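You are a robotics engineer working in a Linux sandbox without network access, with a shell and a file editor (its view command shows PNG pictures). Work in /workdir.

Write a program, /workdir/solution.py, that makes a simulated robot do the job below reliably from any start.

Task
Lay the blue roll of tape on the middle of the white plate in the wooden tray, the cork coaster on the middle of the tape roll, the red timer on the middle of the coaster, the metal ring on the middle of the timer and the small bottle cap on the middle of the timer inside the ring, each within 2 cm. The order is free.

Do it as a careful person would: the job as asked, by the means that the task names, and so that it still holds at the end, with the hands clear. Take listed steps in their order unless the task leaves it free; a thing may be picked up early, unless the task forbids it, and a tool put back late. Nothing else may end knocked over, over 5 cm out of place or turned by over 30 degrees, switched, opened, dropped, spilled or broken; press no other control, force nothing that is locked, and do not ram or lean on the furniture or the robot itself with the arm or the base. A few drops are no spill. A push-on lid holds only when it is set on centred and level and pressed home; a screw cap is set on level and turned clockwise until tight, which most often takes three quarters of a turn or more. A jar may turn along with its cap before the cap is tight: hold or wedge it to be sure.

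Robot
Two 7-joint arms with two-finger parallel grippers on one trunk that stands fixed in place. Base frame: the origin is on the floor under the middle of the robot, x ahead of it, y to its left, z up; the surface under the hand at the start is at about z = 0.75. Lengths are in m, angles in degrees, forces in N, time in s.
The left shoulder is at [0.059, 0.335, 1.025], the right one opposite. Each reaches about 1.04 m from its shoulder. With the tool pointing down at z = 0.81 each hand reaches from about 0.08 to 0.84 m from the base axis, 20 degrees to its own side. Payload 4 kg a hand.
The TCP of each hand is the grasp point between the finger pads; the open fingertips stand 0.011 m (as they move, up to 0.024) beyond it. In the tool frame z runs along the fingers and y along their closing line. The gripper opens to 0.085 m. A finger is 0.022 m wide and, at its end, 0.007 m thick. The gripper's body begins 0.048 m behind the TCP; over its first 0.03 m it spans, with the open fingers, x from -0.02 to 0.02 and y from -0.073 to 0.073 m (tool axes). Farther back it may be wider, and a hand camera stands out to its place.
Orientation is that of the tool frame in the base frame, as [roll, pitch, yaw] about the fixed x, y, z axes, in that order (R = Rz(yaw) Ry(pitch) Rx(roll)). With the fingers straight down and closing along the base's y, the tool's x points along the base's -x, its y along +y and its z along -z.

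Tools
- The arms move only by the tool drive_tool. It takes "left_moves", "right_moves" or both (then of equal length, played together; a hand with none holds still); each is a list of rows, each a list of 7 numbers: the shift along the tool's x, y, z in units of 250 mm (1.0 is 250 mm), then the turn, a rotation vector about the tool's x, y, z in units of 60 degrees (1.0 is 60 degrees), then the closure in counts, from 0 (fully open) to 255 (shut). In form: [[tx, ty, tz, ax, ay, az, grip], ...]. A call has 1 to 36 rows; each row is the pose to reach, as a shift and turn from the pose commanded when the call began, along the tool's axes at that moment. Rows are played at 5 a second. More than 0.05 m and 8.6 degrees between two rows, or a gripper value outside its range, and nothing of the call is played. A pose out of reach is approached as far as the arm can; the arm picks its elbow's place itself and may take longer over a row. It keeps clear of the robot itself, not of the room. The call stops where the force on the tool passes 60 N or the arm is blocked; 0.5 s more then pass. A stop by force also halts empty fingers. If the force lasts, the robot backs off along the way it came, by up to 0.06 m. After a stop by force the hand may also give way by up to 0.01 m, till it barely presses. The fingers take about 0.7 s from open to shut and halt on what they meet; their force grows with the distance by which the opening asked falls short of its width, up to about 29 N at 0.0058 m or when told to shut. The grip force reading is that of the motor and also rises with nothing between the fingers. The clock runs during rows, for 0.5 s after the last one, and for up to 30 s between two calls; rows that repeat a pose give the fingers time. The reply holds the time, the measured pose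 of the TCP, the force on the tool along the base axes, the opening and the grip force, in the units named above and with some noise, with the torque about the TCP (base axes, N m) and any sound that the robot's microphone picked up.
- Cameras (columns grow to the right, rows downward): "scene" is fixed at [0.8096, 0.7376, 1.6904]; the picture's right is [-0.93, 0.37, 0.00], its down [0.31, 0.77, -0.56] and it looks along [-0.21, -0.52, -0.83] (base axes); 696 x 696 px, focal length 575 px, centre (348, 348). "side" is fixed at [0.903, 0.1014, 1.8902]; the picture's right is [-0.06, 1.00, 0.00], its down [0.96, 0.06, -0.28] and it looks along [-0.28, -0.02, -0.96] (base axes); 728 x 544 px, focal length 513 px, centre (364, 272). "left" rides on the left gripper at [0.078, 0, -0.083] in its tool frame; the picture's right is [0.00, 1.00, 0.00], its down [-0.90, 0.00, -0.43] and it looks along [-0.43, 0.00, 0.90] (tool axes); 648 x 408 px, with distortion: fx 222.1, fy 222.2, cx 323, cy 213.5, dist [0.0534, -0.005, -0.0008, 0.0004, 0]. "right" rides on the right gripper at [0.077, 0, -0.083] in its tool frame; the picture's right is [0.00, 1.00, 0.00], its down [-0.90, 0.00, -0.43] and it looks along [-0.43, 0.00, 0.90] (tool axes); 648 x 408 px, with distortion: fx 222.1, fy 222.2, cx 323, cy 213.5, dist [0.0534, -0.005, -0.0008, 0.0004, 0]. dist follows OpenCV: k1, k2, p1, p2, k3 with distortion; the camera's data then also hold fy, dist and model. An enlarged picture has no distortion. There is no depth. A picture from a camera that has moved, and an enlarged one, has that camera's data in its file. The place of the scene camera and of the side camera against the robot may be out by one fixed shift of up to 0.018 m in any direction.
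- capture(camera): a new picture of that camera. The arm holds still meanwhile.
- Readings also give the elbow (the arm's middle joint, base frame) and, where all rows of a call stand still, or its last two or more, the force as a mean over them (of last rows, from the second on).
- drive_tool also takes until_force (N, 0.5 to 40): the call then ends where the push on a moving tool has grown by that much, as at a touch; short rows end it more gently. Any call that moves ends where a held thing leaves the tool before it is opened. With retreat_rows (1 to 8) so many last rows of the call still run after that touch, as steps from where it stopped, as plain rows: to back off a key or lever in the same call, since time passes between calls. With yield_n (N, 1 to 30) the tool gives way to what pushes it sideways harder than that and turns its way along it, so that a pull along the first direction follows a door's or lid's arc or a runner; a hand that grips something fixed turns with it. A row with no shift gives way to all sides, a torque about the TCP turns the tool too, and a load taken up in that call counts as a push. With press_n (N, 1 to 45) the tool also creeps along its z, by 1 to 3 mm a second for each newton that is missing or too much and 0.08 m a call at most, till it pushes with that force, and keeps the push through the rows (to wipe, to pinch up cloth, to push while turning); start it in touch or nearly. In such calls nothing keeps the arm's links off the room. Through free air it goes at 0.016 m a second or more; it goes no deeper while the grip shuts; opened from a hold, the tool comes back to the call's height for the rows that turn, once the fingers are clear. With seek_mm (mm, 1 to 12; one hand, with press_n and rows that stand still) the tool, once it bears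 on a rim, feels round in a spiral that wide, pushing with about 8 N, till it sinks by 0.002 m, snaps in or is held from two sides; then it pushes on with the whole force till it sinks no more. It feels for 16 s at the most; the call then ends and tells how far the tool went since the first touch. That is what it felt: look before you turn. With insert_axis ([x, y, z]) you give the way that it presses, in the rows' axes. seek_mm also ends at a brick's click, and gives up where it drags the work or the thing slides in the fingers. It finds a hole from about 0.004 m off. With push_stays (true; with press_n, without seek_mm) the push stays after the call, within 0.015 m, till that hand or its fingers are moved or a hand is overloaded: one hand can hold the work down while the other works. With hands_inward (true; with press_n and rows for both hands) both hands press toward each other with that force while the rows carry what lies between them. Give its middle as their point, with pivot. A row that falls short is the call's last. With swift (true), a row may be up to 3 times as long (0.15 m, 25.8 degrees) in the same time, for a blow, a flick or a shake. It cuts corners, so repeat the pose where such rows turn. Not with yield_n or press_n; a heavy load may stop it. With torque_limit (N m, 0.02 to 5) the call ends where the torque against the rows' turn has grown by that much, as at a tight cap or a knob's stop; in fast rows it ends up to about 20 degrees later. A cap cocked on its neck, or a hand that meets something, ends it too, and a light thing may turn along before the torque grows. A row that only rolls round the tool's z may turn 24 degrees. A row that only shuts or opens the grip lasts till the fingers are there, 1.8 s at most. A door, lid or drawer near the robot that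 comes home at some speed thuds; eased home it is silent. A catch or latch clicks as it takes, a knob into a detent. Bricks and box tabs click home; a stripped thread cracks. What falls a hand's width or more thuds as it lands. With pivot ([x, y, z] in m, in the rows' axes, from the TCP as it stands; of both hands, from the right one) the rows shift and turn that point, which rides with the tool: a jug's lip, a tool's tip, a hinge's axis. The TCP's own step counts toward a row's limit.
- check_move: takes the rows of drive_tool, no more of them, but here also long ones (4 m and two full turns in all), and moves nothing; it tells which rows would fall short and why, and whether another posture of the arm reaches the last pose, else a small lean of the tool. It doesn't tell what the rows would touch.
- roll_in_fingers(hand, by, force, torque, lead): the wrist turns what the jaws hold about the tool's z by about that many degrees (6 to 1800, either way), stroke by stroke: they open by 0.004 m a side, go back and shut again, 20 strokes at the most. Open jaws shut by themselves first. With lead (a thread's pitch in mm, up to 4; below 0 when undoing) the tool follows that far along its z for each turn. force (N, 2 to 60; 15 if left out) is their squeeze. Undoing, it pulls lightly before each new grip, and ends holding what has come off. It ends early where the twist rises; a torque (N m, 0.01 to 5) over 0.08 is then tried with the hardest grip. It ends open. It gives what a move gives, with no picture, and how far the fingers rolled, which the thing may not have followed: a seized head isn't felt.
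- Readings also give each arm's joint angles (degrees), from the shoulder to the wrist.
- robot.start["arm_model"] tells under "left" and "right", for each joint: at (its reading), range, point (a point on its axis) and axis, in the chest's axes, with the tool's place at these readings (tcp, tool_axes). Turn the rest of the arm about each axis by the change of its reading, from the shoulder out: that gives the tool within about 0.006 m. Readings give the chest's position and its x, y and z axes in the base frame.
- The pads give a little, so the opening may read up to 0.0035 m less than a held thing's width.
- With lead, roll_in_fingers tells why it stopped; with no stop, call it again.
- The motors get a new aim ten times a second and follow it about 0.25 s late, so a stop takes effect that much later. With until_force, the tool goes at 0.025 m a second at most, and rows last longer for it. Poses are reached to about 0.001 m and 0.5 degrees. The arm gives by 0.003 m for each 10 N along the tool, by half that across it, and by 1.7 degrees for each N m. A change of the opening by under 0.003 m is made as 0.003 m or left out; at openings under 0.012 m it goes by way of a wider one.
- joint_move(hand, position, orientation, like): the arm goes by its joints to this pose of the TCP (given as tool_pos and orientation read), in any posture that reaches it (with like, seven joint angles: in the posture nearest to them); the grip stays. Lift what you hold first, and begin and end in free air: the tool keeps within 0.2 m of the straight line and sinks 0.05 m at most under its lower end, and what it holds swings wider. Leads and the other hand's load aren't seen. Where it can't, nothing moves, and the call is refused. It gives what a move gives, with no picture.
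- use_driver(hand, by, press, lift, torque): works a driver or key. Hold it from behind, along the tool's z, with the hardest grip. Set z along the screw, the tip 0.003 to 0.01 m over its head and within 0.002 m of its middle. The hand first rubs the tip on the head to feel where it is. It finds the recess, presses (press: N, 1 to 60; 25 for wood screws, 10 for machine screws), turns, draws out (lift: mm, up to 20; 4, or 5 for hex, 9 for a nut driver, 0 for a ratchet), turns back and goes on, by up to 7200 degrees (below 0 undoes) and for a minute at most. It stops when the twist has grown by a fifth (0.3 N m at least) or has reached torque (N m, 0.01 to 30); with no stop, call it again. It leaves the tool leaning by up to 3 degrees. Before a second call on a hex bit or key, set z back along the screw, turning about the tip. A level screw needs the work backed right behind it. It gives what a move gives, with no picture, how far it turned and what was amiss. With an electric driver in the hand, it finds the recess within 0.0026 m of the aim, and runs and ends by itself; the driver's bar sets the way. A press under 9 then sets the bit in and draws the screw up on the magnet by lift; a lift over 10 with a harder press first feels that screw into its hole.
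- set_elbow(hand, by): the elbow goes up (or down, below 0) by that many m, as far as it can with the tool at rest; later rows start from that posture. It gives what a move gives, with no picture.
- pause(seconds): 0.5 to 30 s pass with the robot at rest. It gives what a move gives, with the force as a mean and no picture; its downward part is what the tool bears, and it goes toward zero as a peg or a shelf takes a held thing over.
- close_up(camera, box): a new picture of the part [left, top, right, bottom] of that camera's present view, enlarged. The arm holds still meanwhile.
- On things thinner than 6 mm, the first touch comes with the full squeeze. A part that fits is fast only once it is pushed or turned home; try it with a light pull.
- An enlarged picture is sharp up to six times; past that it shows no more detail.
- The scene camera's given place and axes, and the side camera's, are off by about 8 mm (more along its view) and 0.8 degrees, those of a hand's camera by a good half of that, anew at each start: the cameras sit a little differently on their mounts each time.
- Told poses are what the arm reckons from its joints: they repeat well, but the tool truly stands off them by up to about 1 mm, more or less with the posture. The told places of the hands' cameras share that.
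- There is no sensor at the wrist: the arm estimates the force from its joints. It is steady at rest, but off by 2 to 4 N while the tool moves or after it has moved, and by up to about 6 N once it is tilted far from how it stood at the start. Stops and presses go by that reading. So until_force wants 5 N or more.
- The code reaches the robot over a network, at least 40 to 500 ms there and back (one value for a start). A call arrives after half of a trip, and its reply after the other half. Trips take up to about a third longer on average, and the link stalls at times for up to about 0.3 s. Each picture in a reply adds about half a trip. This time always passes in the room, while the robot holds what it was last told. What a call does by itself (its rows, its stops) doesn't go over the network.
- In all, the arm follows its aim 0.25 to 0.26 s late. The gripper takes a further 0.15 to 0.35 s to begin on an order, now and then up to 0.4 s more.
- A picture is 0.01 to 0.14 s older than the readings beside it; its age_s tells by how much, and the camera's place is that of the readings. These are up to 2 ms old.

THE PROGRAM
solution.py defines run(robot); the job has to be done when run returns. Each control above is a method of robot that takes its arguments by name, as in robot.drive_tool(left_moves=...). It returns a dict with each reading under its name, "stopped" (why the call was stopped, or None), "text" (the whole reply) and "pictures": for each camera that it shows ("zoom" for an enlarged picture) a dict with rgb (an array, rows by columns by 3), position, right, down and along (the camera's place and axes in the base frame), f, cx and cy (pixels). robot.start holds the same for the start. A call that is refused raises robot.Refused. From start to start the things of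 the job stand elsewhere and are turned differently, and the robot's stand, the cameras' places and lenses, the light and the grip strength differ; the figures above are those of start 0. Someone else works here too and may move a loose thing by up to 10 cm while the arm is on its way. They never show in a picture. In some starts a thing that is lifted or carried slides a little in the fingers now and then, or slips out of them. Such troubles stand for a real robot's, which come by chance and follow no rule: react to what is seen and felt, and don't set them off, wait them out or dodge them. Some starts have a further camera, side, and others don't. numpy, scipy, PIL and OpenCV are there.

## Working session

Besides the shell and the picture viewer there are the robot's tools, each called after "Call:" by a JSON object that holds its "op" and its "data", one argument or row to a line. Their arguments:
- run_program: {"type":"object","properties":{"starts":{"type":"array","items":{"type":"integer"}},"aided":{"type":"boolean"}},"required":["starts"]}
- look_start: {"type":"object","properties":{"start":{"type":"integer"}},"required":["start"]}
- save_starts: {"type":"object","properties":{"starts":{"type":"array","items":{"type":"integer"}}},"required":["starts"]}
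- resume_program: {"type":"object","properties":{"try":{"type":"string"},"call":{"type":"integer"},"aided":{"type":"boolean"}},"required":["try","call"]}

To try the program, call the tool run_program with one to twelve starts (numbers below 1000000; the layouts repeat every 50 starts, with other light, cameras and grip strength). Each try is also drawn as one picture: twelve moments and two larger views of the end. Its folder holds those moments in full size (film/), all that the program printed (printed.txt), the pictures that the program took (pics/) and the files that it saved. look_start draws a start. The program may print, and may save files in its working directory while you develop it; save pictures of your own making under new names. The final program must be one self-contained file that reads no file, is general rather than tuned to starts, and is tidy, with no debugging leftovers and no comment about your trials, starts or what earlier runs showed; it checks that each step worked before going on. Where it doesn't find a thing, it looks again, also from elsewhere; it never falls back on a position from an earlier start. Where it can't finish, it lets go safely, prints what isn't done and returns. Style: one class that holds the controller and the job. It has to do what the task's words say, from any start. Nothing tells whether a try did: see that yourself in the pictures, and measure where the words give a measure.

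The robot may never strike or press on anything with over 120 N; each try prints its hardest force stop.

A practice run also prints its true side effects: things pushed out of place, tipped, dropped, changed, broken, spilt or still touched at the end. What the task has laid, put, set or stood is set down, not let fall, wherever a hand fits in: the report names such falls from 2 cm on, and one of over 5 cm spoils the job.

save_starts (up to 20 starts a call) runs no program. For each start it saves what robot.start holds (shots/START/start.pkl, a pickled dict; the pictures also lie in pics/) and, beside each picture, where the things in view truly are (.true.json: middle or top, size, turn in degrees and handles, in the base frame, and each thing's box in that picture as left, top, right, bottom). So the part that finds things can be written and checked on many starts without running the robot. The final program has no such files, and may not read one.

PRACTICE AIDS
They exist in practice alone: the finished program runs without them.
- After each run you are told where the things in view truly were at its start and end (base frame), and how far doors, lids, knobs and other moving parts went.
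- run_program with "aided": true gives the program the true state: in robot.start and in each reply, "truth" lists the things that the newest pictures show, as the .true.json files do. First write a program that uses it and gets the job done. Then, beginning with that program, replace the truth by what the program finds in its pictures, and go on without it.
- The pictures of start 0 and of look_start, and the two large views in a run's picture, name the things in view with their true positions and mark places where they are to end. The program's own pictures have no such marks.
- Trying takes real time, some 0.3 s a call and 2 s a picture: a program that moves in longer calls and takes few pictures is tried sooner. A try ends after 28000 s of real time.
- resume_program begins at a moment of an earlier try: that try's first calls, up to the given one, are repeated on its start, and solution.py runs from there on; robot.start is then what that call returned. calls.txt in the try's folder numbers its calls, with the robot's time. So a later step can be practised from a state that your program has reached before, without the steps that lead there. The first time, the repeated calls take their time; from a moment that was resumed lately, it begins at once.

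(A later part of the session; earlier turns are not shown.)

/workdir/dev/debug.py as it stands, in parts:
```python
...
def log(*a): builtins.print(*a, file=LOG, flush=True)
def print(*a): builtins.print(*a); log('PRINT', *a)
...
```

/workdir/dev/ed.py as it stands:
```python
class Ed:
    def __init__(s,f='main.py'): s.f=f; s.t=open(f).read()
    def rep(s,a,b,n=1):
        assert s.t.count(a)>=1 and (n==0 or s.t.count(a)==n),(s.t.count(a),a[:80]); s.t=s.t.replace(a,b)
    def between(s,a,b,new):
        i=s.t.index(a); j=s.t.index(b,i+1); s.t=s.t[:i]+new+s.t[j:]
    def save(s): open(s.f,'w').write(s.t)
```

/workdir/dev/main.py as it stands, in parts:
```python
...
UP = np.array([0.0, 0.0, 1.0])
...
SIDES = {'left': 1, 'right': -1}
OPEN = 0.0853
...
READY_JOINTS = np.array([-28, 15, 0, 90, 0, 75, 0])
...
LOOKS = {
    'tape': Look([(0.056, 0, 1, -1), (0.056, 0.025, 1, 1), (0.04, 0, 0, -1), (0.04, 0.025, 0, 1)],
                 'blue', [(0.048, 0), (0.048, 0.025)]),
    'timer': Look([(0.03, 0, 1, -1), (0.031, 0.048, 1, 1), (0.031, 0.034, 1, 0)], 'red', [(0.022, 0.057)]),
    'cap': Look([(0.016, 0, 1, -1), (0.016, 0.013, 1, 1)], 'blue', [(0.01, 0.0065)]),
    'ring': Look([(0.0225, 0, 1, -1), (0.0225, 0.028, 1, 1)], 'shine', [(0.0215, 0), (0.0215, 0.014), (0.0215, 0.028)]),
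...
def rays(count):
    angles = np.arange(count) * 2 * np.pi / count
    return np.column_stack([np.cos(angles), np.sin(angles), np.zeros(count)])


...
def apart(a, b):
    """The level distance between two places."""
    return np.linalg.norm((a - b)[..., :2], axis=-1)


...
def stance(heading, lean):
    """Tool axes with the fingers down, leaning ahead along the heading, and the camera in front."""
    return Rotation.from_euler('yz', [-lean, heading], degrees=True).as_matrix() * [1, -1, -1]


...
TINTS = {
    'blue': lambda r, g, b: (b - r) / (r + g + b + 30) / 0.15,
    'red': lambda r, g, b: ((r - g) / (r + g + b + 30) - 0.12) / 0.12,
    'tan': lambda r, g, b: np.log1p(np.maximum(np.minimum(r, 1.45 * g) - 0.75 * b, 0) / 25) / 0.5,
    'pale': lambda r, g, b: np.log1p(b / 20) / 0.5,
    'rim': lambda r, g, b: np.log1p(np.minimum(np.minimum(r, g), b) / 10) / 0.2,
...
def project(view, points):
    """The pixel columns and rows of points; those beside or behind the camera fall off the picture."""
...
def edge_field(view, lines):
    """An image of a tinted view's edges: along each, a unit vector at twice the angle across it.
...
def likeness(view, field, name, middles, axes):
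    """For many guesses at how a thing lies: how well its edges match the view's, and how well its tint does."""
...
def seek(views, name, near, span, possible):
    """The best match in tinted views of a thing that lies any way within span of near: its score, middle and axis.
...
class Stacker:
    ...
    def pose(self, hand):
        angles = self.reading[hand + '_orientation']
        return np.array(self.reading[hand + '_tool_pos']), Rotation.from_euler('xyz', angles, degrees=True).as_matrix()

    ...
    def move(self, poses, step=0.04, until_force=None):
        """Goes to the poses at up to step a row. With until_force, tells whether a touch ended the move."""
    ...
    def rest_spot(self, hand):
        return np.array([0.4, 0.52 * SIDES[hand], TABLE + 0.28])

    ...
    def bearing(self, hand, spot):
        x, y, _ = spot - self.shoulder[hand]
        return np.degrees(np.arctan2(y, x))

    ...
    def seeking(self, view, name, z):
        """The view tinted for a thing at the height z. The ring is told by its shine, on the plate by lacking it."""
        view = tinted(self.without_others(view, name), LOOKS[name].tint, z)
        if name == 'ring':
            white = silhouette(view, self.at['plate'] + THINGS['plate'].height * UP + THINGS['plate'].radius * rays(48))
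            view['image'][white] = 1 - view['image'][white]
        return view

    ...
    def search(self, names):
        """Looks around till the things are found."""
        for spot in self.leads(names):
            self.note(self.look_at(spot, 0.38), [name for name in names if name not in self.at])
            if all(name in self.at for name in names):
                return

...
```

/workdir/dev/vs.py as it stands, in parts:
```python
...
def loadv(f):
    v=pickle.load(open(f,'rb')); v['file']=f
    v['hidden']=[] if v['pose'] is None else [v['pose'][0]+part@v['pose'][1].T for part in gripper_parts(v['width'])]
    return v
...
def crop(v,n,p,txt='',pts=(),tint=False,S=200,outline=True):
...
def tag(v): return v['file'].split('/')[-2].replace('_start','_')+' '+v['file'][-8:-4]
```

```bash
cd /workdir/dev && cp main.py main_v9.py && cat > q11.py <<'E'
import json, numpy as np, cv2, glob, re
from PIL import Image, ImageDraw
import main as m
from scipy.spatial.transform import Rotation
class S(m.Stacker):
    def __init__(s): pass
s=S(); s.stack=['plate','tape','coaster','timer']
s.at={n:np.array([.624,-.05,z]) for n,z in zip(s.stack,(.759,.765,.79,.796))}; s.at['ring']=np.array([.403,.001,.75])
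s.tray=np.array([.625,-.05,.75]),np.eye(3)
d='/workdir/runs/030_start41/pics/'
def load(n):
    j=json.load(open(d+n+'.json')); v=dict(j); v['position']=np.array(j['position']); v['axes']=np.column_stack([j['right'],j['down'],j['along']]); v['hidden']=[]
    v['rgb']=np.array(Image.open(d+n+'.png').convert('RGB')); return v
fs=sorted([f[len(d):-4] for f in glob.glob(d+'*.png')], key=lambda x:int(x.split('_')[0]))
fs=[f for f in fs if 280<int(f.split('_')[0])<486 and f.endswith(('left','right'))]
def aim(v):
    w=v['axes']@np.array([0,-np.sin(np.radians(10.5)),np.cos(np.radians(10.5))]); return v['position']+w*(0.79-v['position'][2])/w[2]
for f in fs: print(f, aim(load(f)).round(2)[:2], end='; ')
E
python3 q11.py
```

```text
283_right [ 0.7  -0.23]; 286_right [ 0.62 -0.01]; 288_right [ 0.66 -0.12]; 291_right [ 0.68 -0.2 ]; 295_right [ 0.61 -0.01]; 299_right [ 0.65 -0.1 ]; 304_left [0.28 0.37]; 307_left [0.14 0.54]; 310_left [0.21 0.45]; 314_left [0.57 0.02]; 316_left [0.66 0.3 ]; 318_left [0.61 0.16]; 321_left [ 0.63 -0.12]; 325_left [0.74 0.06]; 329_left [ 0.68 -0.03]; 334_left [0.71 0.25]; 337_left [0.7  0.47]; 339_left [0.7  0.36]; 341_left [0.41 0.55]; 343_left [0.24 0.7 ]; 345_left [0.33 0.63]; 348_left [0.66 0.31]; 351_left [0.63 0.53]; 353_left [0.64 0.42]; 357_left [0.74 0.28]; 360_left [0.72 0.51]; 362_left [0.73 0.4 ]; 366_right [ 0.9  -0.59]; 370_right [ 0.64 -0.  ]; 372_right [0.74 0.17]; 375_left [0.42 0.17]; 378_left [ 0.74 -0.17]; 381_left [0.75 0.5 ]; 384_right [ 0.42 -0.17]; 387_left [0.42 0.5 ]; 390_right [ 0.75 -0.5 ]; 392_right [ 0.42 -0.5 ]; 395_right [ 0.62 -0.05]; 402_right [ 0.7  -0.23]; 405_right [ 0.63 -0.01]; 407_right [ 0.66 -0.12]; 410_right [ 0.68 -0.2 ]; 414_right [ 0.6  -0.01]; 418_right [ 0.64 -0.11]; 423_left [0.71 0.25]; 426_left [0.7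  0.47]; 428_left [0.7  0.36]; 430_left [0.57 0.02]; 432_left [0.66 0.3 ]; 434_left [0.61 0.16]; 437_left [ 0.61 -0.11]; 441_left [0.72 0.07]; 445_left [ 0.67 -0.02]; 450_left [0.66 0.31]; 453_left [0.63 0.53]; 455_left [0.64 0.42]; 458_left [0.74 0.29]; 461_left [0.72 0.51]; 463_left [0.73 0.4 ]; 466_right [ 0.4  -0.28]; 469_right [ 0.29 -0.08]; 473_right [ 0.35 -0.18]; 477_right [ 0.52 -0.67]; 480_right [ 0.62 -0.47]; 482_right [ 0.57 -0.57]; 485_right [ 0.39 -0.12]; 
```

```bash
cd /workdir/dev && sed -i '$d' q11.py && cat >> q11.py <<'E'
import sys
ims=[]
for group,near,reach in ((['402_right','405_right','407_right'],None,.056),(['410_right','414_right','418_right'],None,.02),(['437_left','441_left','445_left'],None,.02)):
    vs=[load(g) for g in group]; near=aim(vs[2]); near[2]=.75+min(reach,.065)+ (0.01 if reach==.02 else 0)
    tv=[s.seeking(v,'cap',near[2]) for v in vs]
    sc,mid,ax=m.seek(tv,'cap',near,np.array([reach,reach,min(reach,.065)]),s.can_rest)
    print(group,near.round(3),round(sc,2),mid.round(3),ax.round(2),'r',m.apart(mid,s.at['plate']).round(3), [np.round(m.likeness(t,m.edge_field(t,False),'cap',mid[None],ax[None]),2).ravel() for t in tv])
    row=[]
    for v,t in zip(vs,tv):
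        rgb=v['rgb'].copy(); rgb[np.isnan(t['image'])]//=2
        im=Image.fromarray(rgb); c=np.array(m.project(v,mid)); 
        im=im.crop((int(c[0])-60,int(c[1])-50,int(c[0])+60,int(c[1])+50)).resize((360,300),Image.BICUBIC); dr=ImageDraw.Draw(im)
        R=Rotation.align_vectors([ax],[m.UP])[0]
        for h in (-.0065,.0065):
            p=np.array(m.project(v,mid+R.apply(.016*m.rays(24)+h*m.UP))).T-[int(c[0])-60,int(c[1])-50]
            for q in (p+.5)*3: dr.ellipse([q[0]-1,q[1]-1,q[0]+1,q[1]+1],fill='red')
        row.append(np.array(im))
    ims.append(np.hstack(row))
Image.fromarray(np.vstack(ims)).save('m41.png')
E
python3 q11.py
```

```text
['402_right', '405_right', '407_right'] [ 0.663 -0.12   0.806] 0.3 [ 0.663 -0.109  0.804] [-0.63  0.76  0.15] r 0.071 [array([0.28, 1.  ]), array([0.16, 0.26]), array([0.4, 0.2])]
['410_right', '414_right', '418_right'] [ 0.641 -0.107  0.78 ] 0.32 [ 0.636 -0.112  0.785] [-0.05  0.92  0.38] r 0.063 [array([0.36, 1.  ]), array([0.28, 0.21]), array([0.23, 0.1 ])]
['437_left', '441_left', '445_left'] [ 0.666 -0.021  0.78 ] 0.12 [ 0.675 -0.005  0.798] [-0.65 -0.72  0.25] r 0.068 [array([0.16, 0.32]), array([0.36, 0.26]), array([0.09, 0.33])]
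```

View /workdir/dev/m41.png

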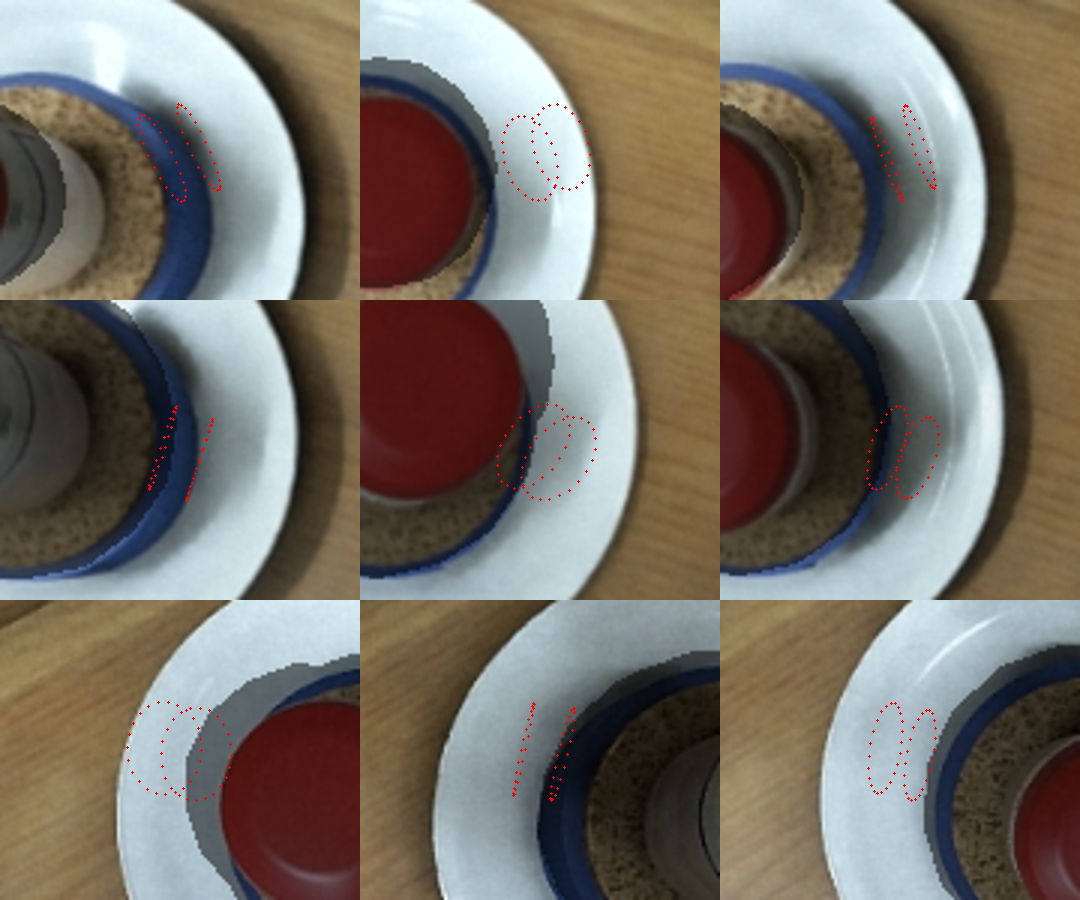

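```bash
cd /workdir/dev && head -30 vs.py; ls ../runs/022_start67 | head -8; ls -d ../runs/*/ | wc -l; grep -l "SIGHT cap\|SIGHT tape" ../runs/0[12]*/log* 2>/dev/null | wc -l; ls q*.py
```

```text
import pickle,glob,sys,importlib
import main; from main import *
np.set_printoptions(precision=1,suppress=True,linewidth=170)
def loadv(f):
    v=pickle.load(open(f,'rb')); v['file']=f
    v['hidden']=[] if v['pose'] is None else [v['pose'][0]+part@v['pose'][1].T for part in gripper_parts(v['width'])]
    return v
def views(pat):
    for f in sorted(glob.glob(f'/workdir/runs/{pat}/v*.pkl')): yield loadv(f)
def crop(v,n,p,txt='',pts=(),tint=False,S=200,outline=True):
    th=THINGS[n]; c=np.array(project(v,p+UP*th.height*.7)); rad=th.radius*1.7*v['f']/np.linalg.norm(p+UP*th.height*.7-v['position'])
    s=S/2/rad; A=np.array([[s,0,S/2-s*c[0]],[0,s,S/2-s*c[1]]])
    src=(255*(v['rgb'][:,:,::-1]/255.)**.7).astype('u1')
    if tint:
        t=tinted(v,th.tint,p[2]+th.outline[0][1])['image']; t0=t[int(max(c[1]-rad,0)):int(c[1]+rad),int(max(c[0]-rad,0)):int(c[0]+rad)]
        src=cv2.cvtColor(np.nan_to_num(np.clip((t-np.nanmin(t0))/(np.nanmax(t0)-np.nanmin(t0)),0,1)*215+40).astype('u1'),cv2.COLOR_GRAY2BGR)
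    im=cv2.warpAffine(src,A,(S,S),flags=cv2.INTER_CUBIC)
    def dots(P,col):
        if len(P):
            for u,w in zip(*project(v,P)): cv2.circle(im,(int(round(s*u+A[0,2])),int(round(s*w+A[1,2]))),0,col,1)
    if outline and not tint:
        for r,h in th.outline: dots(p+rays(40)*r+UP*h,(0,255,0))
    dots(pts,(0,255,255) if not tint else (0,0,255))
    for i,l in enumerate(txt.split('\n')): cv2.putText(im,l,(2,12+13*i),0,.4,(255,255,0),1)
    return im
def sheet(ims,cols,out='/workdir/dev/m.png'):
    ims=ims+[ims[0]*0]*(-len(ims)%cols); cv2.imwrite(out,np.vstack([np.hstack(ims[i:i+cols]) for i in range(0,len(ims),cols)]))
def tag(v): return v['file'].split('/')[-2].replace('_start','_')+' '+v['file'][-8:-4]
calls.txt
film
film.png
log.txt
pics
printed.txt
solution.py
v001.pkl
155
42
q1.py
q10.py
q11.py
q2.py
q3.py
q4.py
q5.py
q6.py
q7.py
q8.py
q9.py
```

```bash
cd /workdir/dev && cat > q12.py <<'E'
"""Second-stage sights of blue things in saved views: score with the old and the new tint."""
import re, sys
from vs import *
import main as m
from multiprocessing import Pool
class S(m.Stacker):
    def __init__(s): pass
def one(d):
    txt=open(d+'/log.txt').read()
    names=re.findall(r'SIGHT (\w+)',txt)
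    mt=re.search(r'tray \[([^\]]*)\] (\S+)',txt)
    if not mt or not {'cap','tape'}&set(names): return []
    s=S(); s.tray=np.array(mt.group(1).split(),float),Rotation.from_euler('z',float(mt.group(2)),degrees=True).as_matrix()
    vs=[v for v in (loadv(f) for f in sorted(glob.glob(d+'/v*.pkl'))) if 'sight' in v['who']]
    out=[]
    for k in range(0,len(vs)-2,3):
        g=vs[k:k+3]; v=g[2]
        name=[n for n in ('tape','cap') if n not in v['at']]
        if len(name)!=1 or len(v['at'])!=5 or v['T'][name[0]] is None: continue
        name=name[0]; s.at=v['at']; s.stack=v['stack']
        w=v['axes']@np.array([0,-np.sin(np.radians(10.5)),np.cos(np.radians(10.5))]); dist=(0.79-v['position'][2])/w[2]; near=v['position']+w*dist
        true=v['T'][name]+UP*(.0125 if name=='tape' else .0065)
        if dist>0.26 or m.apart(true,near)>0.03: continue
        near=true+[.003,-.003,0]; near[2]=np.clip(near[2],.77,.86); res=[]
        for tint in ('blue','vivid'):
            m.TINTS['vivid']=lambda r,g,b:(m.TINTS['blue'](r,g,b)-0.3)/0.7
            m.LOOKS[name]=m.LOOKS[name]._replace(tint=tint)
            sc,mid,ax=m.seek([s.seeking(x,name,near[2]) for x in g],name,near,np.full(3,.02),s.can_rest)
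            res+= [round(float(sc),2), round(float(np.linalg.norm(mid-true)*1e3))]
        out.append((tag(v),name,v['tilt'][name],*res))
    return out
if __name__=='__main__':
    ds=[f[:-8] for f in sorted(glob.glob('/workdir/runs/0[12]*/log.txt')) if glob.glob(f[:-8]+'/v001.pkl')]
    with Pool(2) as P: R=sum(P.map(one,ds,1),[])
    print(len(R),'mean',np.mean([r[3] for r in R]),np.mean([r[5] for r in R]))
    for r in R:
        if r[3]-r[5]>0.015 or r[5]<0.36 or abs(r[4]-r[6])>2: print(r)
E
time timeout 560 python3 q12.py
```

```text
88 mean 0.5563636363636364 0.5563636363636364
('023_55 v074', 'cap', 114, 0.34, 5, 0.34, 6)
real	1m29.646s
user	2m33.485s
sys	0m8.516s
```

```bash
cd /workdir/dev && python3 - <<'E'
from ed import Ed
e=Ed()
e.rep("""    'red': lambda r, g, b:""","""    'vivid blue': lambda r, g, b: ((b - r) / (r + g + b + 30) - 0.045) / 0.105,
    'red': lambda r, g, b:""")
e.rep("""                 'blue', [(0.048, 0), (0.048, 0.025)]),""","""                 'vivid blue', [(0.048, 0), (0.048, 0.025)]),""")
e.rep("""(0.016, 0.013, 1, 1)], 'blue',""","""(0.016, 0.013, 1, 1)], 'vivid blue',""")
e.save()
E
python3 q11.py | cut -c1-130; diff main_v8.py main.py | head -150
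```

```text
['402_right', '405_right', '407_right'] [ 0.663 -0.12   0.806] 0.28 [ 0.637 -0.108  0.784] [ 0.29 -0.95 -0.09] r 0.059 [array([0.1
['410_right', '414_right', '418_right'] [ 0.641 -0.107  0.78 ] 0.25 [ 0.637 -0.112  0.784] [-0.03  0.92  0.38] r 0.063 [array([0.3
['437_left', '441_left', '445_left'] [ 0.666 -0.021  0.78 ] 0.13 [0.637 0.011 0.79 ] [-0.17 -0.94  0.3 ] r 0.063 [array([0.04, 0.0
21a22
> COVERED_SLACK = 0.014                        # a thing that others lie on is laid again if it is this far off
59c60
<                  'blue', [(0.048, 0), (0.048, 0.025)]),
---
>                  'vivid blue', [(0.048, 0), (0.048, 0.025)]),
61c62
<     'cap': Look([(0.016, 0, 1, -1), (0.016, 0.013, 1, 1)], 'blue', [(0.01, 0.0065)]),
---
>     'cap': Look([(0.016, 0, 1, -1), (0.016, 0.013, 1, 1)], 'vivid blue', [(0.01, 0.0065)]),
248a250
>     'vivid blue': lambda r, g, b: ((b - r) / (r + g + b + 30) - 0.045) / 0.105,
300c302,303
<     step, band = (0.001, 0.003) if thing.tint == 'rim' else (0.002, max(0.004, thing.radius ** 2))
---
>     band = min(max(0.004, thing.radius ** 2), thing.depth)
>     step = 0.001 if band < 0.004 else 0.002
673,674c676,681
<         """Where the view shows the thing within span of near, at that level; None if it doesn't."""
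<         thing = THINGS[name]
---
>         """Where the view shows the thing within span of near, at that level; None if it doesn't.
> 
>         Of a thing that others lie on, only the edge has to show.
>         """
>         covered = name in self.stack[1:-1]
>         thing = THINGS[name]._replace(depth=0.002) if covered else THINGS[name]
871,872c878,879
<                 break
<             self.lose(name, self.at[name])
---
>             elif name == self.stack[-1]:
>                 self.lose(name, self.at[name])
1007a1015,1024
>     def bare_spot(self, name, near, suits):
>         """The nearest free spot that suits and is seen to be bare; None if there is none."""
>         view = None
>         for spot in filter(suits, self.free_spots(name, near)):
>             if view is None or apart(view['position'], spot) > 0.15:
>                 view = self.look_at(spot, 0.3)
>             if is_bare(view, spot, THINGS[name].radius + 0.01):
>                 return spot
>         return None
> 
1149c1166
<         """Lets go of the held thing and takes the hands up."""
---
>         """Lets go of the held thing and takes the hands up; two hands rise as they part, so as to drag nothing."""
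1152,1153c1169,1170
<             self.move({hand: (self.aim[hand][0] - side * (SPREAD - PINCH) * self.aim[hand][1][:, 1], self.aim[hand][1])
<                        for hand, side in grip.hands.items()}, step=0.003)
---
>             away = {hand: (SPREAD - PINCH) * (UP / 2 - side * self.aim[hand][1][:, 1]) for hand, side in SIDES.items()}
>             self.move({hand: (self.aim[hand][0] + away[hand], self.aim[hand][1]) for hand in away}, step=0.003)
1203a1221,1231
>     def take_off(self, name):
>         """Takes the top of the stack to the table, to get at what lies under it."""
>         here = self.at[name]
>         spot = self.bare_spot(name, here, lambda place: self.plan(name, here, place) and self.is_handy(name, place))
>         if spot is None:
>             raise Setback(f'there is no place for the {name}')
>         grip = self.plan(name, here, spot)
>         if self.pick(grip, spot):
>             self.bring(spot, grip.place, grip.pick)
>             self.set_down(grip.place, spot)
> 
1230,1238c1258,1263
<         radius, view = THINGS[name].radius, None
<         for spot in self.free_spots(name, middle) if clasp else ():
<             landing = apart(spot, middle) > 2 * radius + 0.05 and self.landing_pose(clasp, spot)
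<             if landing and suits(name, spot):
<                 if view is None or apart(view['position'], spot) > 0.15:
<                     view = self.look_at(spot, 0.3)
<                 if is_bare(view, spot, radius + 0.01):
<                     break
<         else:
---
> 
>         def serves(place):
>             clear = apart(place, middle) > 2 * THINGS[name].radius + 0.05
>             return clear and self.landing_pose(clasp, place) and suits(name, place)
> 
>         if clasp is None or (spot := self.bare_spot(name, middle, serves)) is None:
1240c1265
<         (hand,), (position, axes) = clasp.hands, clasp.pose
---
>         (hand,), (position, axes), landing = clasp.hands, clasp.pose, self.landing_pose(clasp, spot)
1369c1394,1397
<         name = self.stack[-1]
---
>         *layers, name = self.stack
>         if not all(self.lies_well(layer, COVERED_SLACK) for layer in layers):
>             self.take_off(name)
>             return True
```

```bash
cd /workdir && cp dev/main.py dev/main_v10.py && cp dev/main.py solution.py && python3 -c "import ast;ast.parse(open('solution.py').read())" && awk 'length>120' solution.py | wc -l
```

```text
0
```

Call:
{"op": "run_program", "data": {
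  "starts": [206,164,165,166,167,168,169,170,171,172,173,174],
  "aided": false
}}

```text
start 206: the program ran to its end; ended at 396 s after 205 calls; force stops 0; side effects: none; picture: runs/038_start206/film.png
truly, at the start (base frame, m): masking tape middle [0.48, 0.462, 0.762], turned -69.0 degrees; side plate top [0.73, -0.08, 0.765], turned -90.0 degrees; coaster middle [0.464, -0.425, 0.753], turned -122.0 degrees; kitchen timer middle [0.516, -0.289, 0.767], turned -94.0 degrees; coaster top [0.464, -0.425, 0.756], turned -122.0 degrees; napkin ring middle [0.434, 0.234, 0.764], turned 39.0 degrees; dial middle [0.516, -0.289, 0.798], turned to 0.0 degrees (shut 0.0, open 355.0); lid middle [0.77, 0.27, 0.756], turned -90.0 degrees; side plate middle [0.73, -0.08, 0.769], turned -90.0 degrees; wooden tray middle [0.73, -0.08, 0.781], turned -90.0 degrees; marker pen middle [0.817, -0.553, 0.759], turned -110.0 degrees
truly, at the end (base frame, m): masking tape middle [0.731, -0.081, 0.778], turned -102.0 degrees; coaster middle [0.73, -0.081, 0.793], turned -130.0 degrees; kitchen timer middle [0.729, -0.081, 0.813], turned -79.0 degrees; napkin ring middle [0.728, -0.081, 0.872], turned 80.0 degrees; dial middle [0.729, -0.081, 0.844], turned to 0.0 degrees (shut 0.0, open 355.0); lid middle [0.729, -0.081, 0.865], turned -116.0 degrees
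truly, parts that move: dial turns from 0 (shut) to 355 (open) degrees: 0 at the start, 0 to 0 on the way, 0 at the end; box end flap turns from 0 (shut) to 90 (open) degrees: 0 at the start, 0 to 0 on the way, 0 at the end
Setback: the right arm cannot get out of the way
Setback: the ring is not in the fingers
The stack is complete.

start 164: the program ran to its end; ended at 334 s after 165 calls; force stops 0; side effects: none; picture: runs/038_start164/film.png
truly, at the start (base frame, m): masking tape middle [0.569, 0.491, 0.762], turned -74.0 degrees; side plate top [0.78, 0.113, 0.765], turned -90.0 degrees; coaster middle [0.511, -0.014, 0.753], turned 157.0 degrees; kitchen timer middle [0.554, -0.403, 0.767], turned 64.0 degrees; coaster top [0.511, -0.014, 0.756], turned 157.0 degrees; napkin ring middle [0.499, 0.274, 0.764], turned -12.0 degrees; dial middle [0.554, -0.403, 0.798], turned to 0.0 degrees (shut 0.0, open 355.0); lid middle [0.82, 0.463, 0.756], turned -90.0 degrees
truly, at the end (base frame, m): masking tape middle [0.78, 0.113, 0.778], turned -109.0 degrees; side plate top [0.78, 0.113, 0.765], turned -90.0 degrees; coaster middle [0.78, 0.113, 0.793], turned 155.0 degrees; kitchen timer middle [0.779, 0.112, 0.813], turned 118.0 degrees; coaster top [0.78, 0.113, 0.796], turned 155.0 degrees; napkin ring middle [0.779, 0.112, 0.872], turned -51.0 degrees; dial middle [0.779, 0.112, 0.844], turned to 0.0 degrees (shut 0.0, open 355.0); lid middle [0.778, 0.113, 0.865], turned -117.0 degrees
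truly, parts that move: dial turns from 0 (shut) to 355 (open) degrees: 0 at the start, 0 to 0.1 on the way, 0 at the end; box end flap turns from 0 (shut) to 90 (open) degrees: 0 at the start, 0 to 0 on the way, 0 at the end
The stack is complete.

start 165: the program ran to its end; ended at 359 s after 164 calls; force stops 0; side effects: none; picture: runs/038_start165/film.png
truly, at the start (base frame, m): masking tape middle [0.579, 0.399, 0.762], turned 22.0 degrees; side plate top [0.765, 0.0, 0.765], turned -90.0 degrees; coaster middle [0.396, -0.033, 0.753], turned -161.0 degrees; kitchen timer middle [0.613, -0.528, 0.767], turned 56.0 degrees; coaster top [0.396, -0.033, 0.756], turned -161.0 degrees; napkin ring middle [0.459, 0.139, 0.764], turned -121.0 degrees; dial middle [0.613, -0.528, 0.798], turned to 0.0 degrees (shut 0.0, open 355.0); lid middle [0.805, 0.35, 0.756], turned -90.0 degrees
truly, at the end (base frame, m): masking tape middle [0.765, 0.0, 0.778], turned -10.0 degrees; side plate top [0.765, 0.0, 0.765], turned -90.0 degrees; coaster middle [0.765, 0.001, 0.793], turned -178.0 degrees; kitchen timer middle [0.766, 0.001, 0.813], turned 100.0 degrees; coaster top [0.765, 0.001, 0.796], turned -178.0 degrees; napkin ring middle [0.766, 0.002, 0.872], turned -90.0 degrees; dial middle [0.766, 0.001, 0.844], turned to 0.0 degrees (shut 0.0, open 355.0); lid middle [0.766, 0.002, 0.865], turned -117.0 degrees
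truly, parts that move: dial turns from 0 (shut) to 355 (open) degrees: 0 at the start, 0 to 0 on the way, 0 at the end; box end flap turns from 0 (shut) to 90 (open) degrees: 0 at the start, 0 to 0 on the way, 0 at the end
The stack is complete.

start 166: the program ran to its end; ended at 470 s after 258 calls; force stops 0; side effects: none; picture: runs/038_start166/film.png
truly, at the start (base frame, m): masking tape middle [0.465, 0.47, 0.762], turned 151.0 degrees; side plate top [0.73, -0.067, 0.765], turned -90.0 degrees; coaster middle [0.411, -0.158, 0.753], turned -102.0 degrees; kitchen timer middle [0.446, -0.519, 0.767], turned 114.0 degrees; coaster top [0.411, -0.158, 0.756], turned -102.0 degrees; napkin ring middle [0.433, 0.304, 0.764], turned 175.0 degrees; dial middle [0.446, -0.519, 0.798], turned to 0.0 degrees (shut 0.0, open 355.0); lid middle [0.77, 0.283, 0.756], turned -90.0 degrees; side plate middle [0.73, -0.067, 0.769], turned -90.0 degrees; wooden tray middle [0.73, -0.067, 0.781], turned -90.0 degrees; marker pen middle [0.817, -0.503, 0.759], turned -110.0 degrees
truly, at the end (base frame, m): masking tape middle [0.73, -0.067, 0.778], turned 87.0 degrees; side plate top [0.73, -0.067, 0.765], turned -90.0 degrees; coaster middle [0.73, -0.068, 0.793], turned -113.0 degrees; kitchen timer middle [0.728, -0.068, 0.813], turned 149.0 degrees; coaster top [0.73, -0.068, 0.796], turned -113.0 degrees; napkin ring middle [0.727, -0.068, 0.872], turned -152.0 degrees; dial middle [0.728, -0.068, 0.844], turned to 0.5 degrees (shut 0.0, open 355.0); lid middle [0.728, -0.068, 0.865], turned -105.0 degrees
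truly, parts that move: dial turns from 0 (shut) to 355 (open) degrees: 0 at the start, 0 to 0.5 on the way, 0.5 at the end; box end flap turns from 0 (shut) to 90 (open) degrees: 0 at the start, 0 to 0 on the way, 0 at the end
Setback: the timer is not in the fingers
Setback: the cap is not in the fingers
The stack is complete.

start 167: the program ran to its end; ended at 353 s after 164 calls; force stops 0; side effects: none; picture: runs/038_start167/film.png
truly, at the start (base frame, m): masking tape middle [0.604, 0.442, 0.762], turned 77.0 degrees; side plate top [0.775, 0.0, 0.765], turned -90.0 degrees; coaster middle [0.475, 0.057, 0.753], turned -17.0 degrees; kitchen timer middle [0.549, -0.317, 0.767], turned -120.0 degrees; coaster top [0.475, 0.057, 0.756], turned -17.0 degrees; napkin ring middle [0.529, 0.307, 0.764], turned -161.0 degrees; dial middle [0.549, -0.317, 0.798], turned to 0.0 degrees (shut 0.0, open 355.0); lid middle [0.815, 0.35, 0.756], turned -90.0 degrees; side plate middle [0.775, 0.0, 0.769], turned -90.0 degrees; wooden tray middle [0.775, 0.0, 0.781], turned -90.0 degrees
truly, at the end (base frame, m): masking tape middle [0.776, 0.001, 0.778], turned 40.0 degrees; side plate top [0.775, 0.0, 0.765], turned -90.0 degrees; coaster middle [0.776, 0.001, 0.793], turned -22.0 degrees; kitchen timer middle [0.776, 0.001, 0.813], turned -97.0 degrees; coaster top [0.776, 0.001, 0.796], turned -22.0 degrees; napkin ring middle [0.776, 0.001, 0.872], turned -167.0 degrees; dial middle [0.776, 0.001, 0.844], turned to 0.3 degrees (shut 0.0, open 355.0); lid middle [0.776, 0.001, 0.865], turned -116.0 degrees
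truly, parts that move: dial turns from 0 (shut) to 355 (open) degrees: 0 at the start, 0 to 0.3 on the way, 0.3 at the end; box end flap turns from 0 (shut) to 90 (open) degrees: 0 at the start, 0 to 0 on the way, 0 at the end; front dust flap turns from 0 (shut) to 120 (open) degrees: 1.5 at the start, 1.5 to 1.5 on the way, 1.5 at the end
The stack is complete.

start 168: the program ran to its end; ended at 381 s after 165 calls; force stops 0; side effects: none; picture: runs/038_start168/film.png
truly, at the start (base frame, m): masking tape middle [0.458, 0.402, 0.762], turned -140.0 degrees; side plate top [0.78, -0.066, 0.765], turned -90.0 degrees; coaster middle [0.511, 0.017, 0.753], turned 133.0 degrees; kitchen timer middle [0.491, -0.318, 0.767], turned 23.0 degrees; coaster top [0.511, 0.017, 0.756], turned 133.0 degrees; napkin ring middle [0.472, 0.205, 0.764], turned 87.0 degrees; dial middle [0.491, -0.318, 0.798], turned to 0.0 degrees (shut 0.0, open 355.0); lid middle [0.82, 0.284, 0.756], turned -90.0 degrees; side plate middle [0.78, -0.066, 0.769], turned -90.0 degrees; wooden tray middle [0.78, -0.066, 0.781], turned -90.0 degrees
truly, at the end (base frame, m): masking tape middle [0.779, -0.065, 0.778], turned -119.0 degrees; side plate top [0.78, -0.066, 0.765], turned -90.0 degrees; coaster middle [0.779, -0.065, 0.793], turned 157.0 degrees; kitchen timer middle [0.777, -0.066, 0.813], turned 42.0 degrees; coaster top [0.779, -0.065, 0.796], turned 157.0 degrees; napkin ring middle [0.776, -0.065, 0.872], turned 115.0 degrees; dial middle [0.777, -0.066, 0.844], turned to 0.0 degrees (shut 0.0, open 355.0); lid middle [0.777, -0.066, 0.865], turned -115.0 degrees
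truly, parts that move: dial turns from 0 (shut) to 355 (open) degrees: 0 at the start, 0 to 0 on the way, 0 at the end; box end flap turns from 0 (shut) to 90 (open) degrees: 0 at the start, 0 to 0 on the way, 0 at the end
The stack is complete.

start 169: the program ran to its end; ended at 346 s after 164 calls; force stops 0; side effects: none; picture: runs/038_start169/film.png
truly, at the start (base frame, m): masking tape middle [0.714, 0.392, 0.762], turned 34.0 degrees; side plate top [0.73, -0.165, 0.765], turned -90.0 degrees; coaster middle [0.447, -0.177, 0.753], turned 180.0 degrees; kitchen timer middle [0.457, -0.49, 0.767], turned -95.0 degrees; coaster top [0.447, -0.177, 0.756], turned 180.0 degrees; napkin ring middle [0.504, 0.302, 0.764], turned 118.0 degrees; dial middle [0.457, -0.49, 0.798], turned to 0.0 degrees (shut 0.0, open 355.0); lid middle [0.77, 0.185, 0.756], turned -90.0 degrees; side plate middle [0.73, -0.165, 0.769], turned -90.0 degrees; wooden tray middle [0.73, -0.165, 0.781], turned -90.0 degrees
truly, at the end (base frame, m): masking tape middle [0.729, -0.164, 0.778], turned -10.0 degrees; side plate top [0.73, -0.165, 0.765], turned -90.0 degrees; coaster middle [0.729, -0.165, 0.793], turned 153.0 degrees; kitchen timer middle [0.727, -0.165, 0.813], turned -60.0 degrees; coaster top [0.729, -0.165, 0.796], turned 153.0 degrees; napkin ring middle [0.727, -0.165, 0.872], turned 130.0 degrees; dial middle [0.727, -0.165, 0.844], turned to 0.2 degrees (shut 0.0, open 355.0); lid middle [0.727, -0.165, 0.865], turned -115.0 degrees
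truly, parts that move: dial turns from 0 (shut) to 355 (open) degrees: 0 at the start, 0 to 0.3 on the way, 0.2 at the end; box end flap turns from 0 (shut) to 90 (open) degrees: 0 at the start, 0 to 0 on the way, 0 at the end
The stack is complete.

start 170: the program ran to its end; ended at 317 s after 163 calls; force stops 0; side effects: none; picture: runs/038_start170/film.png
truly, at the start (base frame, m): masking tape middle [0.643, 0.418, 0.762], turned -160.0 degrees; side plate top [0.68, -0.085, 0.765], turned -90.0 degrees; coaster middle [0.373, -0.091, 0.753], turned -90.0 degrees; kitchen timer middle [0.512, -0.437, 0.767], turned 27.0 degrees; coaster top [0.373, -0.091, 0.756], turned -90.0 degrees; napkin ring middle [0.523, 0.356, 0.764], turned -66.0 degrees; dial middle [0.512, -0.437, 0.798], turned to 0.0 degrees (shut 0.0, open 355.0); lid middle [0.72, 0.265, 0.756], turned -90.0 degrees; side plate middle [0.68, -0.085, 0.769], turned -90.0 degrees; wooden tray middle [0.68, -0.085, 0.781], turned -90.0 degrees; marker pen middle [0.767, -0.503, 0.759], turned -110.0 degrees
truly, at the end (base frame, m): masking tape middle [0.68, -0.084, 0.778], turned 143.0 degrees; side plate top [0.68, -0.085, 0.765], turned -90.0 degrees; coaster middle [0.679, -0.085, 0.793], turned -97.0 degrees; kitchen timer middle [0.679, -0.086, 0.813], turned 62.0 degrees; coaster top [0.679, -0.085, 0.796], turned -97.0 degrees; napkin ring middle [0.679, -0.085, 0.872], turned -73.0 degrees; dial middle [0.679, -0.086, 0.844], turned to 0.0 degrees (shut 0.0, open 355.0); lid middle [0.678, -0.085, 0.865], turned -118.0 degrees; marker pen middle [0.767, -0.503, 0.759], turned -110.0 degrees
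truly, parts that move: dial turns from 0 (shut) to 355 (open) degrees: 0 at the start, 0 to 0 on the way, 0 at the end; box end flap turns from 0 (shut) to 90 (open) degrees: 0 at the start, 0 to 0 on the way, 0 at the end
The stack is complete.

start 171: the program ran to its end; ended at 466 s after 222 calls; force stops 0; side effects: none; picture: runs/038_start171/film.png
truly, at the start (base frame, m): masking tape middle [0.529, 0.176, 0.762], turned 179.0 degrees; side plate top [0.73, -0.124, 0.765], turned -90.0 degrees; coaster middle [0.438, -0.509, 0.753], turned -69.0 degrees; kitchen timer middle [0.556, -0.517, 0.767], turned 88.0 degrees; coaster top [0.438, -0.509, 0.756], turned -69.0 degrees; napkin ring middle [0.399, -0.07, 0.764], turned 161.0 degrees; dial middle [0.556, -0.517, 0.798], turned to 0.0 degrees (shut 0.0, open 355.0); lid middle [0.77, 0.226, 0.756], turned -90.0 degrees; side plate middle [0.73, -0.124, 0.769], turned -90.0 degrees; wooden tray middle [0.73, -0.124, 0.781], turned -90.0 degrees
truly, at the end (base frame, m): masking tape middle [0.73, -0.124, 0.778], turned 172.0 degrees; side plate top [0.73, -0.124, 0.765], turned -90.0 degrees; coaster middle [0.731, -0.124, 0.793], turned -78.0 degrees; kitchen timer middle [0.73, -0.125, 0.813], turned 126.0 degrees; coaster top [0.731, -0.124, 0.796], turned -78.0 degrees; napkin ring middle [0.729, -0.126, 0.872], turned -176.0 degrees; dial middle [0.73, -0.125, 0.844], turned to 0.2 degrees (shut 0.0, open 355.0); lid middle [0.73, -0.126, 0.865], turned -116.0 degrees
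truly, parts that move: dial turns from 0 (shut) to 355 (open) degrees: 0 at the start, 0 to 0.2 on the way, 0.2 at the end; box end flap turns from 0 (shut) to 90 (open) degrees: 0 at the start, 0 to 0 on the way, 0 at the end
The stack is complete.

start 172: the program ran to its end; ended at 356 s after 174 calls; force stops 0; side effects: none; picture: runs/038_start172/film.png
truly, at the start (base frame, m): masking tape middle [0.407, 0.296, 0.762], turned 31.0 degrees; side plate top [0.68, -0.112, 0.765], turned -90.0 degrees; coaster middle [0.342, -0.213, 0.753], turned 100.0 degrees; kitchen timer middle [0.363, -0.387, 0.767], turned 68.0 degrees; coaster top [0.342, -0.213, 0.756], turned 100.0 degrees; napkin ring middle [0.42, 0.065, 0.764], turned -123.0 degrees; dial middle [0.363, -0.387, 0.798], turned to 0.0 degrees (shut 0.0, open 355.0); lid middle [0.72, 0.238, 0.756], turned -90.0 degrees; side plate middle [0.68, -0.112, 0.769], turned -90.0 degrees; wooden tray middle [0.68, -0.112, 0.781], turned -90.0 degrees
truly, at the end (base frame, m): masking tape middle [0.68, -0.112, 0.778], turned 79.0 degrees; side plate top [0.68, -0.112, 0.765], turned -90.0 degrees; coaster middle [0.681, -0.112, 0.793], turned 161.0 degrees; kitchen timer middle [0.682, -0.112, 0.813], turned 98.0 degrees; coaster top [0.681, -0.112, 0.796], turned 161.0 degrees; napkin ring middle [0.682, -0.111, 0.872], turned -92.0 degrees; dial middle [0.682, -0.112, 0.844], turned to 0.0 degrees (shut 0.0, open 355.0); lid middle [0.683, -0.111, 0.865], turned -116.0 degrees
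truly, parts that move: dial turns from 0 (shut) to 355 (open) degrees: 0 at the start, 0 to 0 on the way, 0 at the end; box end flap turns from 0 (shut) to 90 (open) degrees: 0 at the start, 0 to 0 on the way, 0 at the end
The stack is complete.

start 173: the program ran to its end; ended at 546 s after 244 calls; force stops 0; side effects: none; picture: runs/038_start173/film.png
truly, at the start (base frame, m): masking tape middle [0.516, 0.543, 0.762], turned 103.0 degrees; side plate top [0.68, 0.116, 0.765], turned -90.0 degrees; coaster middle [0.373, -0.04, 0.753], turned 172.0 degrees; kitchen timer middle [0.478, -0.346, 0.767], turned 140.0 degrees; coaster top [0.373, -0.04, 0.756], turned 172.0 degrees; napkin ring middle [0.441, 0.22, 0.764], turned 118.0 degrees; dial middle [0.478, -0.346, 0.798], turned to 0.0 degrees (shut 0.0, open 355.0); lid middle [0.72, 0.466, 0.756], turned -90.0 degrees; side plate middle [0.68, 0.116, 0.769], turned -90.0 degrees; wooden tray middle [0.68, 0.116, 0.781], turned -90.0 degrees; marker pen middle [0.767, -0.453, 0.759], turned -110.0 degrees
truly, at the end (base frame, m): masking tape middle [0.679, 0.116, 0.778], turned 65.0 degrees; side plate top [0.68, 0.116, 0.765], turned -90.0 degrees; coaster middle [0.68, 0.116, 0.793], turned 153.0 degrees; kitchen timer middle [0.68, 0.116, 0.813], turned 172.0 degrees; coaster top [0.68, 0.116, 0.796], turned 153.0 degrees; napkin ring middle [0.68, 0.116, 0.872], turned 175.0 degrees; dial middle [0.68, 0.116, 0.844], turned to 0.0 degrees (shut 0.0, open 355.0); lid middle [0.68, 0.116, 0.865], turned -120.0 degrees
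truly, parts that move: dial turns from 0 (shut) to 355 (open) degrees: 0 at the start, 0 to 0.1 on the way, 0 at the end; box end flap turns from 0 (shut) to 90 (open) degrees: 0 at the start, 0 to 0 on the way, 0 at the end
Setback: the tape is not in the fingers
Setback: the timer is not in the fingers
The stack is complete.

start 174: the program ran to its end; ended at 469 s after 245 calls; force stops 0; side effects: none; picture: runs/038_start174/film.png
truly, at the start (base frame, m): masking tape middle [0.423, 0.222, 0.762], turned 79.0 degrees; side plate top [0.68, -0.159, 0.765], turned -90.0 degrees; coaster middle [0.435, -0.441, 0.753], turned -24.0 degrees; kitchen timer middle [0.647, -0.445, 0.767], turned 28.0 degrees; coaster top [0.435, -0.441, 0.756], turned -24.0 degrees; napkin ring middle [0.414, -0.126, 0.764], turned -36.0 degrees; dial middle [0.647, -0.445, 0.798], turned to 0.0 degrees (shut 0.0, open 355.0); lid middle [0.72, 0.191, 0.756], turned -90.0 degrees; side plate middle [0.68, -0.159, 0.769], turned -90.0 degrees; wooden tray middle [0.68, -0.159, 0.781], turned -90.0 degrees
truly, at the end (base frame, m): masking tape middle [0.68, -0.156, 0.778], turned 104.0 degrees; coaster middle [0.68, -0.157, 0.793], turned -35.0 degrees; kitchen timer middle [0.682, -0.156, 0.813], turned -18.0 degrees; napkin ring middle [0.68, -0.156, 0.872], turned 14.0 degrees; dial middle [0.682, -0.156, 0.844], turned to 0.0 degrees (shut 0.0, open 355.0); lid middle [0.681, -0.157, 0.865], turned -116.0 degrees; marker pen middle [0.767, -0.503, 0.759], turned -110.0 degrees
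truly, parts that move: dial turns from 0 (shut) to 355 (open) degrees: 0 at the start, 0 to 0 on the way, 0 at the end; box end flap turns from 0 (shut) to 90 (open) degrees: 0 at the start, 0 to 0 on the way, 0 at the end
Setback: the ring is not in the fingers
The stack is complete.
```

```bash
cd /workdir && grep -n joint_move runs/038_start206/calls.txt; cat > dev/x_rel2.py <<'E'


def run(robot):
    s = Stacker.__new__(Stacker)
    s.robot = robot
    s.reading = dict(robot.start)
    s.aim = {hand: s.pose(hand) for hand in SIDES}
    s.opening = dict.fromkeys(SIDES, OPEN)
    s.shoulder = {h: np.array([0.0626, 0.335 * SIDES[h], 1.025]) for h in SIDES}
    print([s.reading[h + '_joint angles'] for h in SIDES])
    try:
        s.move({hand: (s.rest_spot(hand), stance(0, 0)) for hand in SIDES})
    except Setback as e:
        print('setback', e)
    print(s.reading['stopped'], [(s.reading[h + '_tool_pos'], s.reading[h + '_joint angles']) for h in SIDES])
    for lift in (0, 0, 0.05, 0.1):
        try:
            r = robot.joint_move(hand='right', position=(s.rest_spot('right') + lift * UP).tolist(), orientation=[180, 0, 0], like=READY_JOINTS.tolist())
            print('ok', lift, r['right_joint angles'])
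            break
        except robot.Refused as e:
            print('refused', lift, e)
E
cat dev/main.py dev/x_rel2.py > solution.py
```

```text
1:1 6.9 s joint_move
2:2 14.2 s joint_move
97:97 193.3 s joint_move
```

Call:
{"op": "resume_program", "data": {
  "try": "031_start156",
  "call": 94
}}

```text
start 156: the program ran to its end; ended at 206 s after 2 calls; force stops 0; side effects: none; picture: runs/039_start156/film.png
truly, at the start (base frame, m): masking tape middle [0.48, 0.462, 0.762], turned -69.0 degrees; side plate top [0.73, -0.08, 0.765], turned -90.0 degrees; coaster middle [0.464, -0.425, 0.753], turned -122.0 degrees; kitchen timer middle [0.516, -0.289, 0.767], turned -94.0 degrees; coaster top [0.464, -0.425, 0.756], turned -122.0 degrees; napkin ring middle [0.434, 0.234, 0.764], turned 39.0 degrees; dial middle [0.516, -0.289, 0.798], turned to 0.0 degrees (shut 0.0, open 355.0); lid middle [0.77, 0.27, 0.756], turned -90.0 degrees; side plate middle [0.73, -0.08, 0.769], turned -90.0 degrees; wooden tray middle [0.73, -0.08, 0.781], turned -90.0 degrees
truly, at the end (base frame, m): masking tape middle [0.731, -0.071, 0.778], turned -99.0 degrees; side plate top [0.73, -0.08, 0.765], turned -90.0 degrees; coaster middle [0.733, -0.071, 0.793], turned -128.0 degrees; kitchen timer middle [0.516, -0.289, 0.767], turned -94.0 degrees; coaster top [0.733, -0.071, 0.796], turned -128.0 degrees; napkin ring middle [0.434, 0.234, 0.764], turned 39.0 degrees; dial middle [0.516, -0.289, 0.798], turned to 0.0 degrees (shut 0.0, open 355.0); lid middle [0.77, 0.27, 0.756], turned -90.0 degrees
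truly, parts that move: dial turns from 0 (shut) to 355 (open) degrees: 0 at the start, 0 to 0 on the way, 0 at the end; box end flap turns from 0 (shut) to 90 (open) degrees: 0 at the start, 0 to 0 on the way, 0 at the end
[[43.2, 43.6, 24.0, 76.4, -0.2, 25.4, -25.1], [24.9, 34.0, 9.1, 92.7, -147.3, -19.2, 128.0]]
None [([0.3997, 0.5201, 1.0292], [-11.2, 12.6, 23.0, 96.1, -5.4, 72.4, 35.4]), ([0.3997, -0.5185, 1.0289], [-79.4, 44.9, -96.1, 94.4, -135.4, -91.1, 162.2])]
ok 0 [-45.8, 13.8, -20.7, 94.6, 5.0, 72.7, 24.0]
```

```bash
cd /workdir && cp dev/main.py solution.py
```

```text
(no output)
```

```bash
cd /workdir/dev && python3 - <<'E'
from ed import Ed
e=Ed()
e.between('''        try:
            self.reading.update(self.robot.joint_move(''','''    def bearing(self''','''        for lift in (0, 0.03, 0.06):
            with suppress(self.robot.Refused):
                position = (self.rest_spot(hand) + lift * UP).tolist()
                self.reading.update(self.robot.joint_move(hand=hand, position=position, orientation=[180, 0, 0],
                                                          like=READY_JOINTS.tolist()))
                self.aim[hand] = self.pose(hand)
                return True
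        return False

''')
e.save()
E
grep -n -A14 "def unwind" main.py; cp main.py main_v11.py; cp main.py ../solution.py; awk 'length>120' main.py | wc -l
```

```text
635:    def unwind(self, hand):
636-        """Brings the arm to rest by its joints, in the posture that the job is done from; tells whether it could."""
637-        for lift in (0, 0.03, 0.06):
638-            with suppress(self.robot.Refused):
639-                position = (self.rest_spot(hand) + lift * UP).tolist()
640-                self.reading.update(self.robot.joint_move(hand=hand, position=position, orientation=[180, 0, 0],
641-                                                          like=READY_JOINTS.tolist()))
642-                self.aim[hand] = self.pose(hand)
643-                return True
644-        return False
645-
646-    def bearing(self, hand, spot):
647-        x, y, _ = spot - self.shoulder[hand]
648-        return np.degrees(np.arctan2(y, x))
649-
0
```

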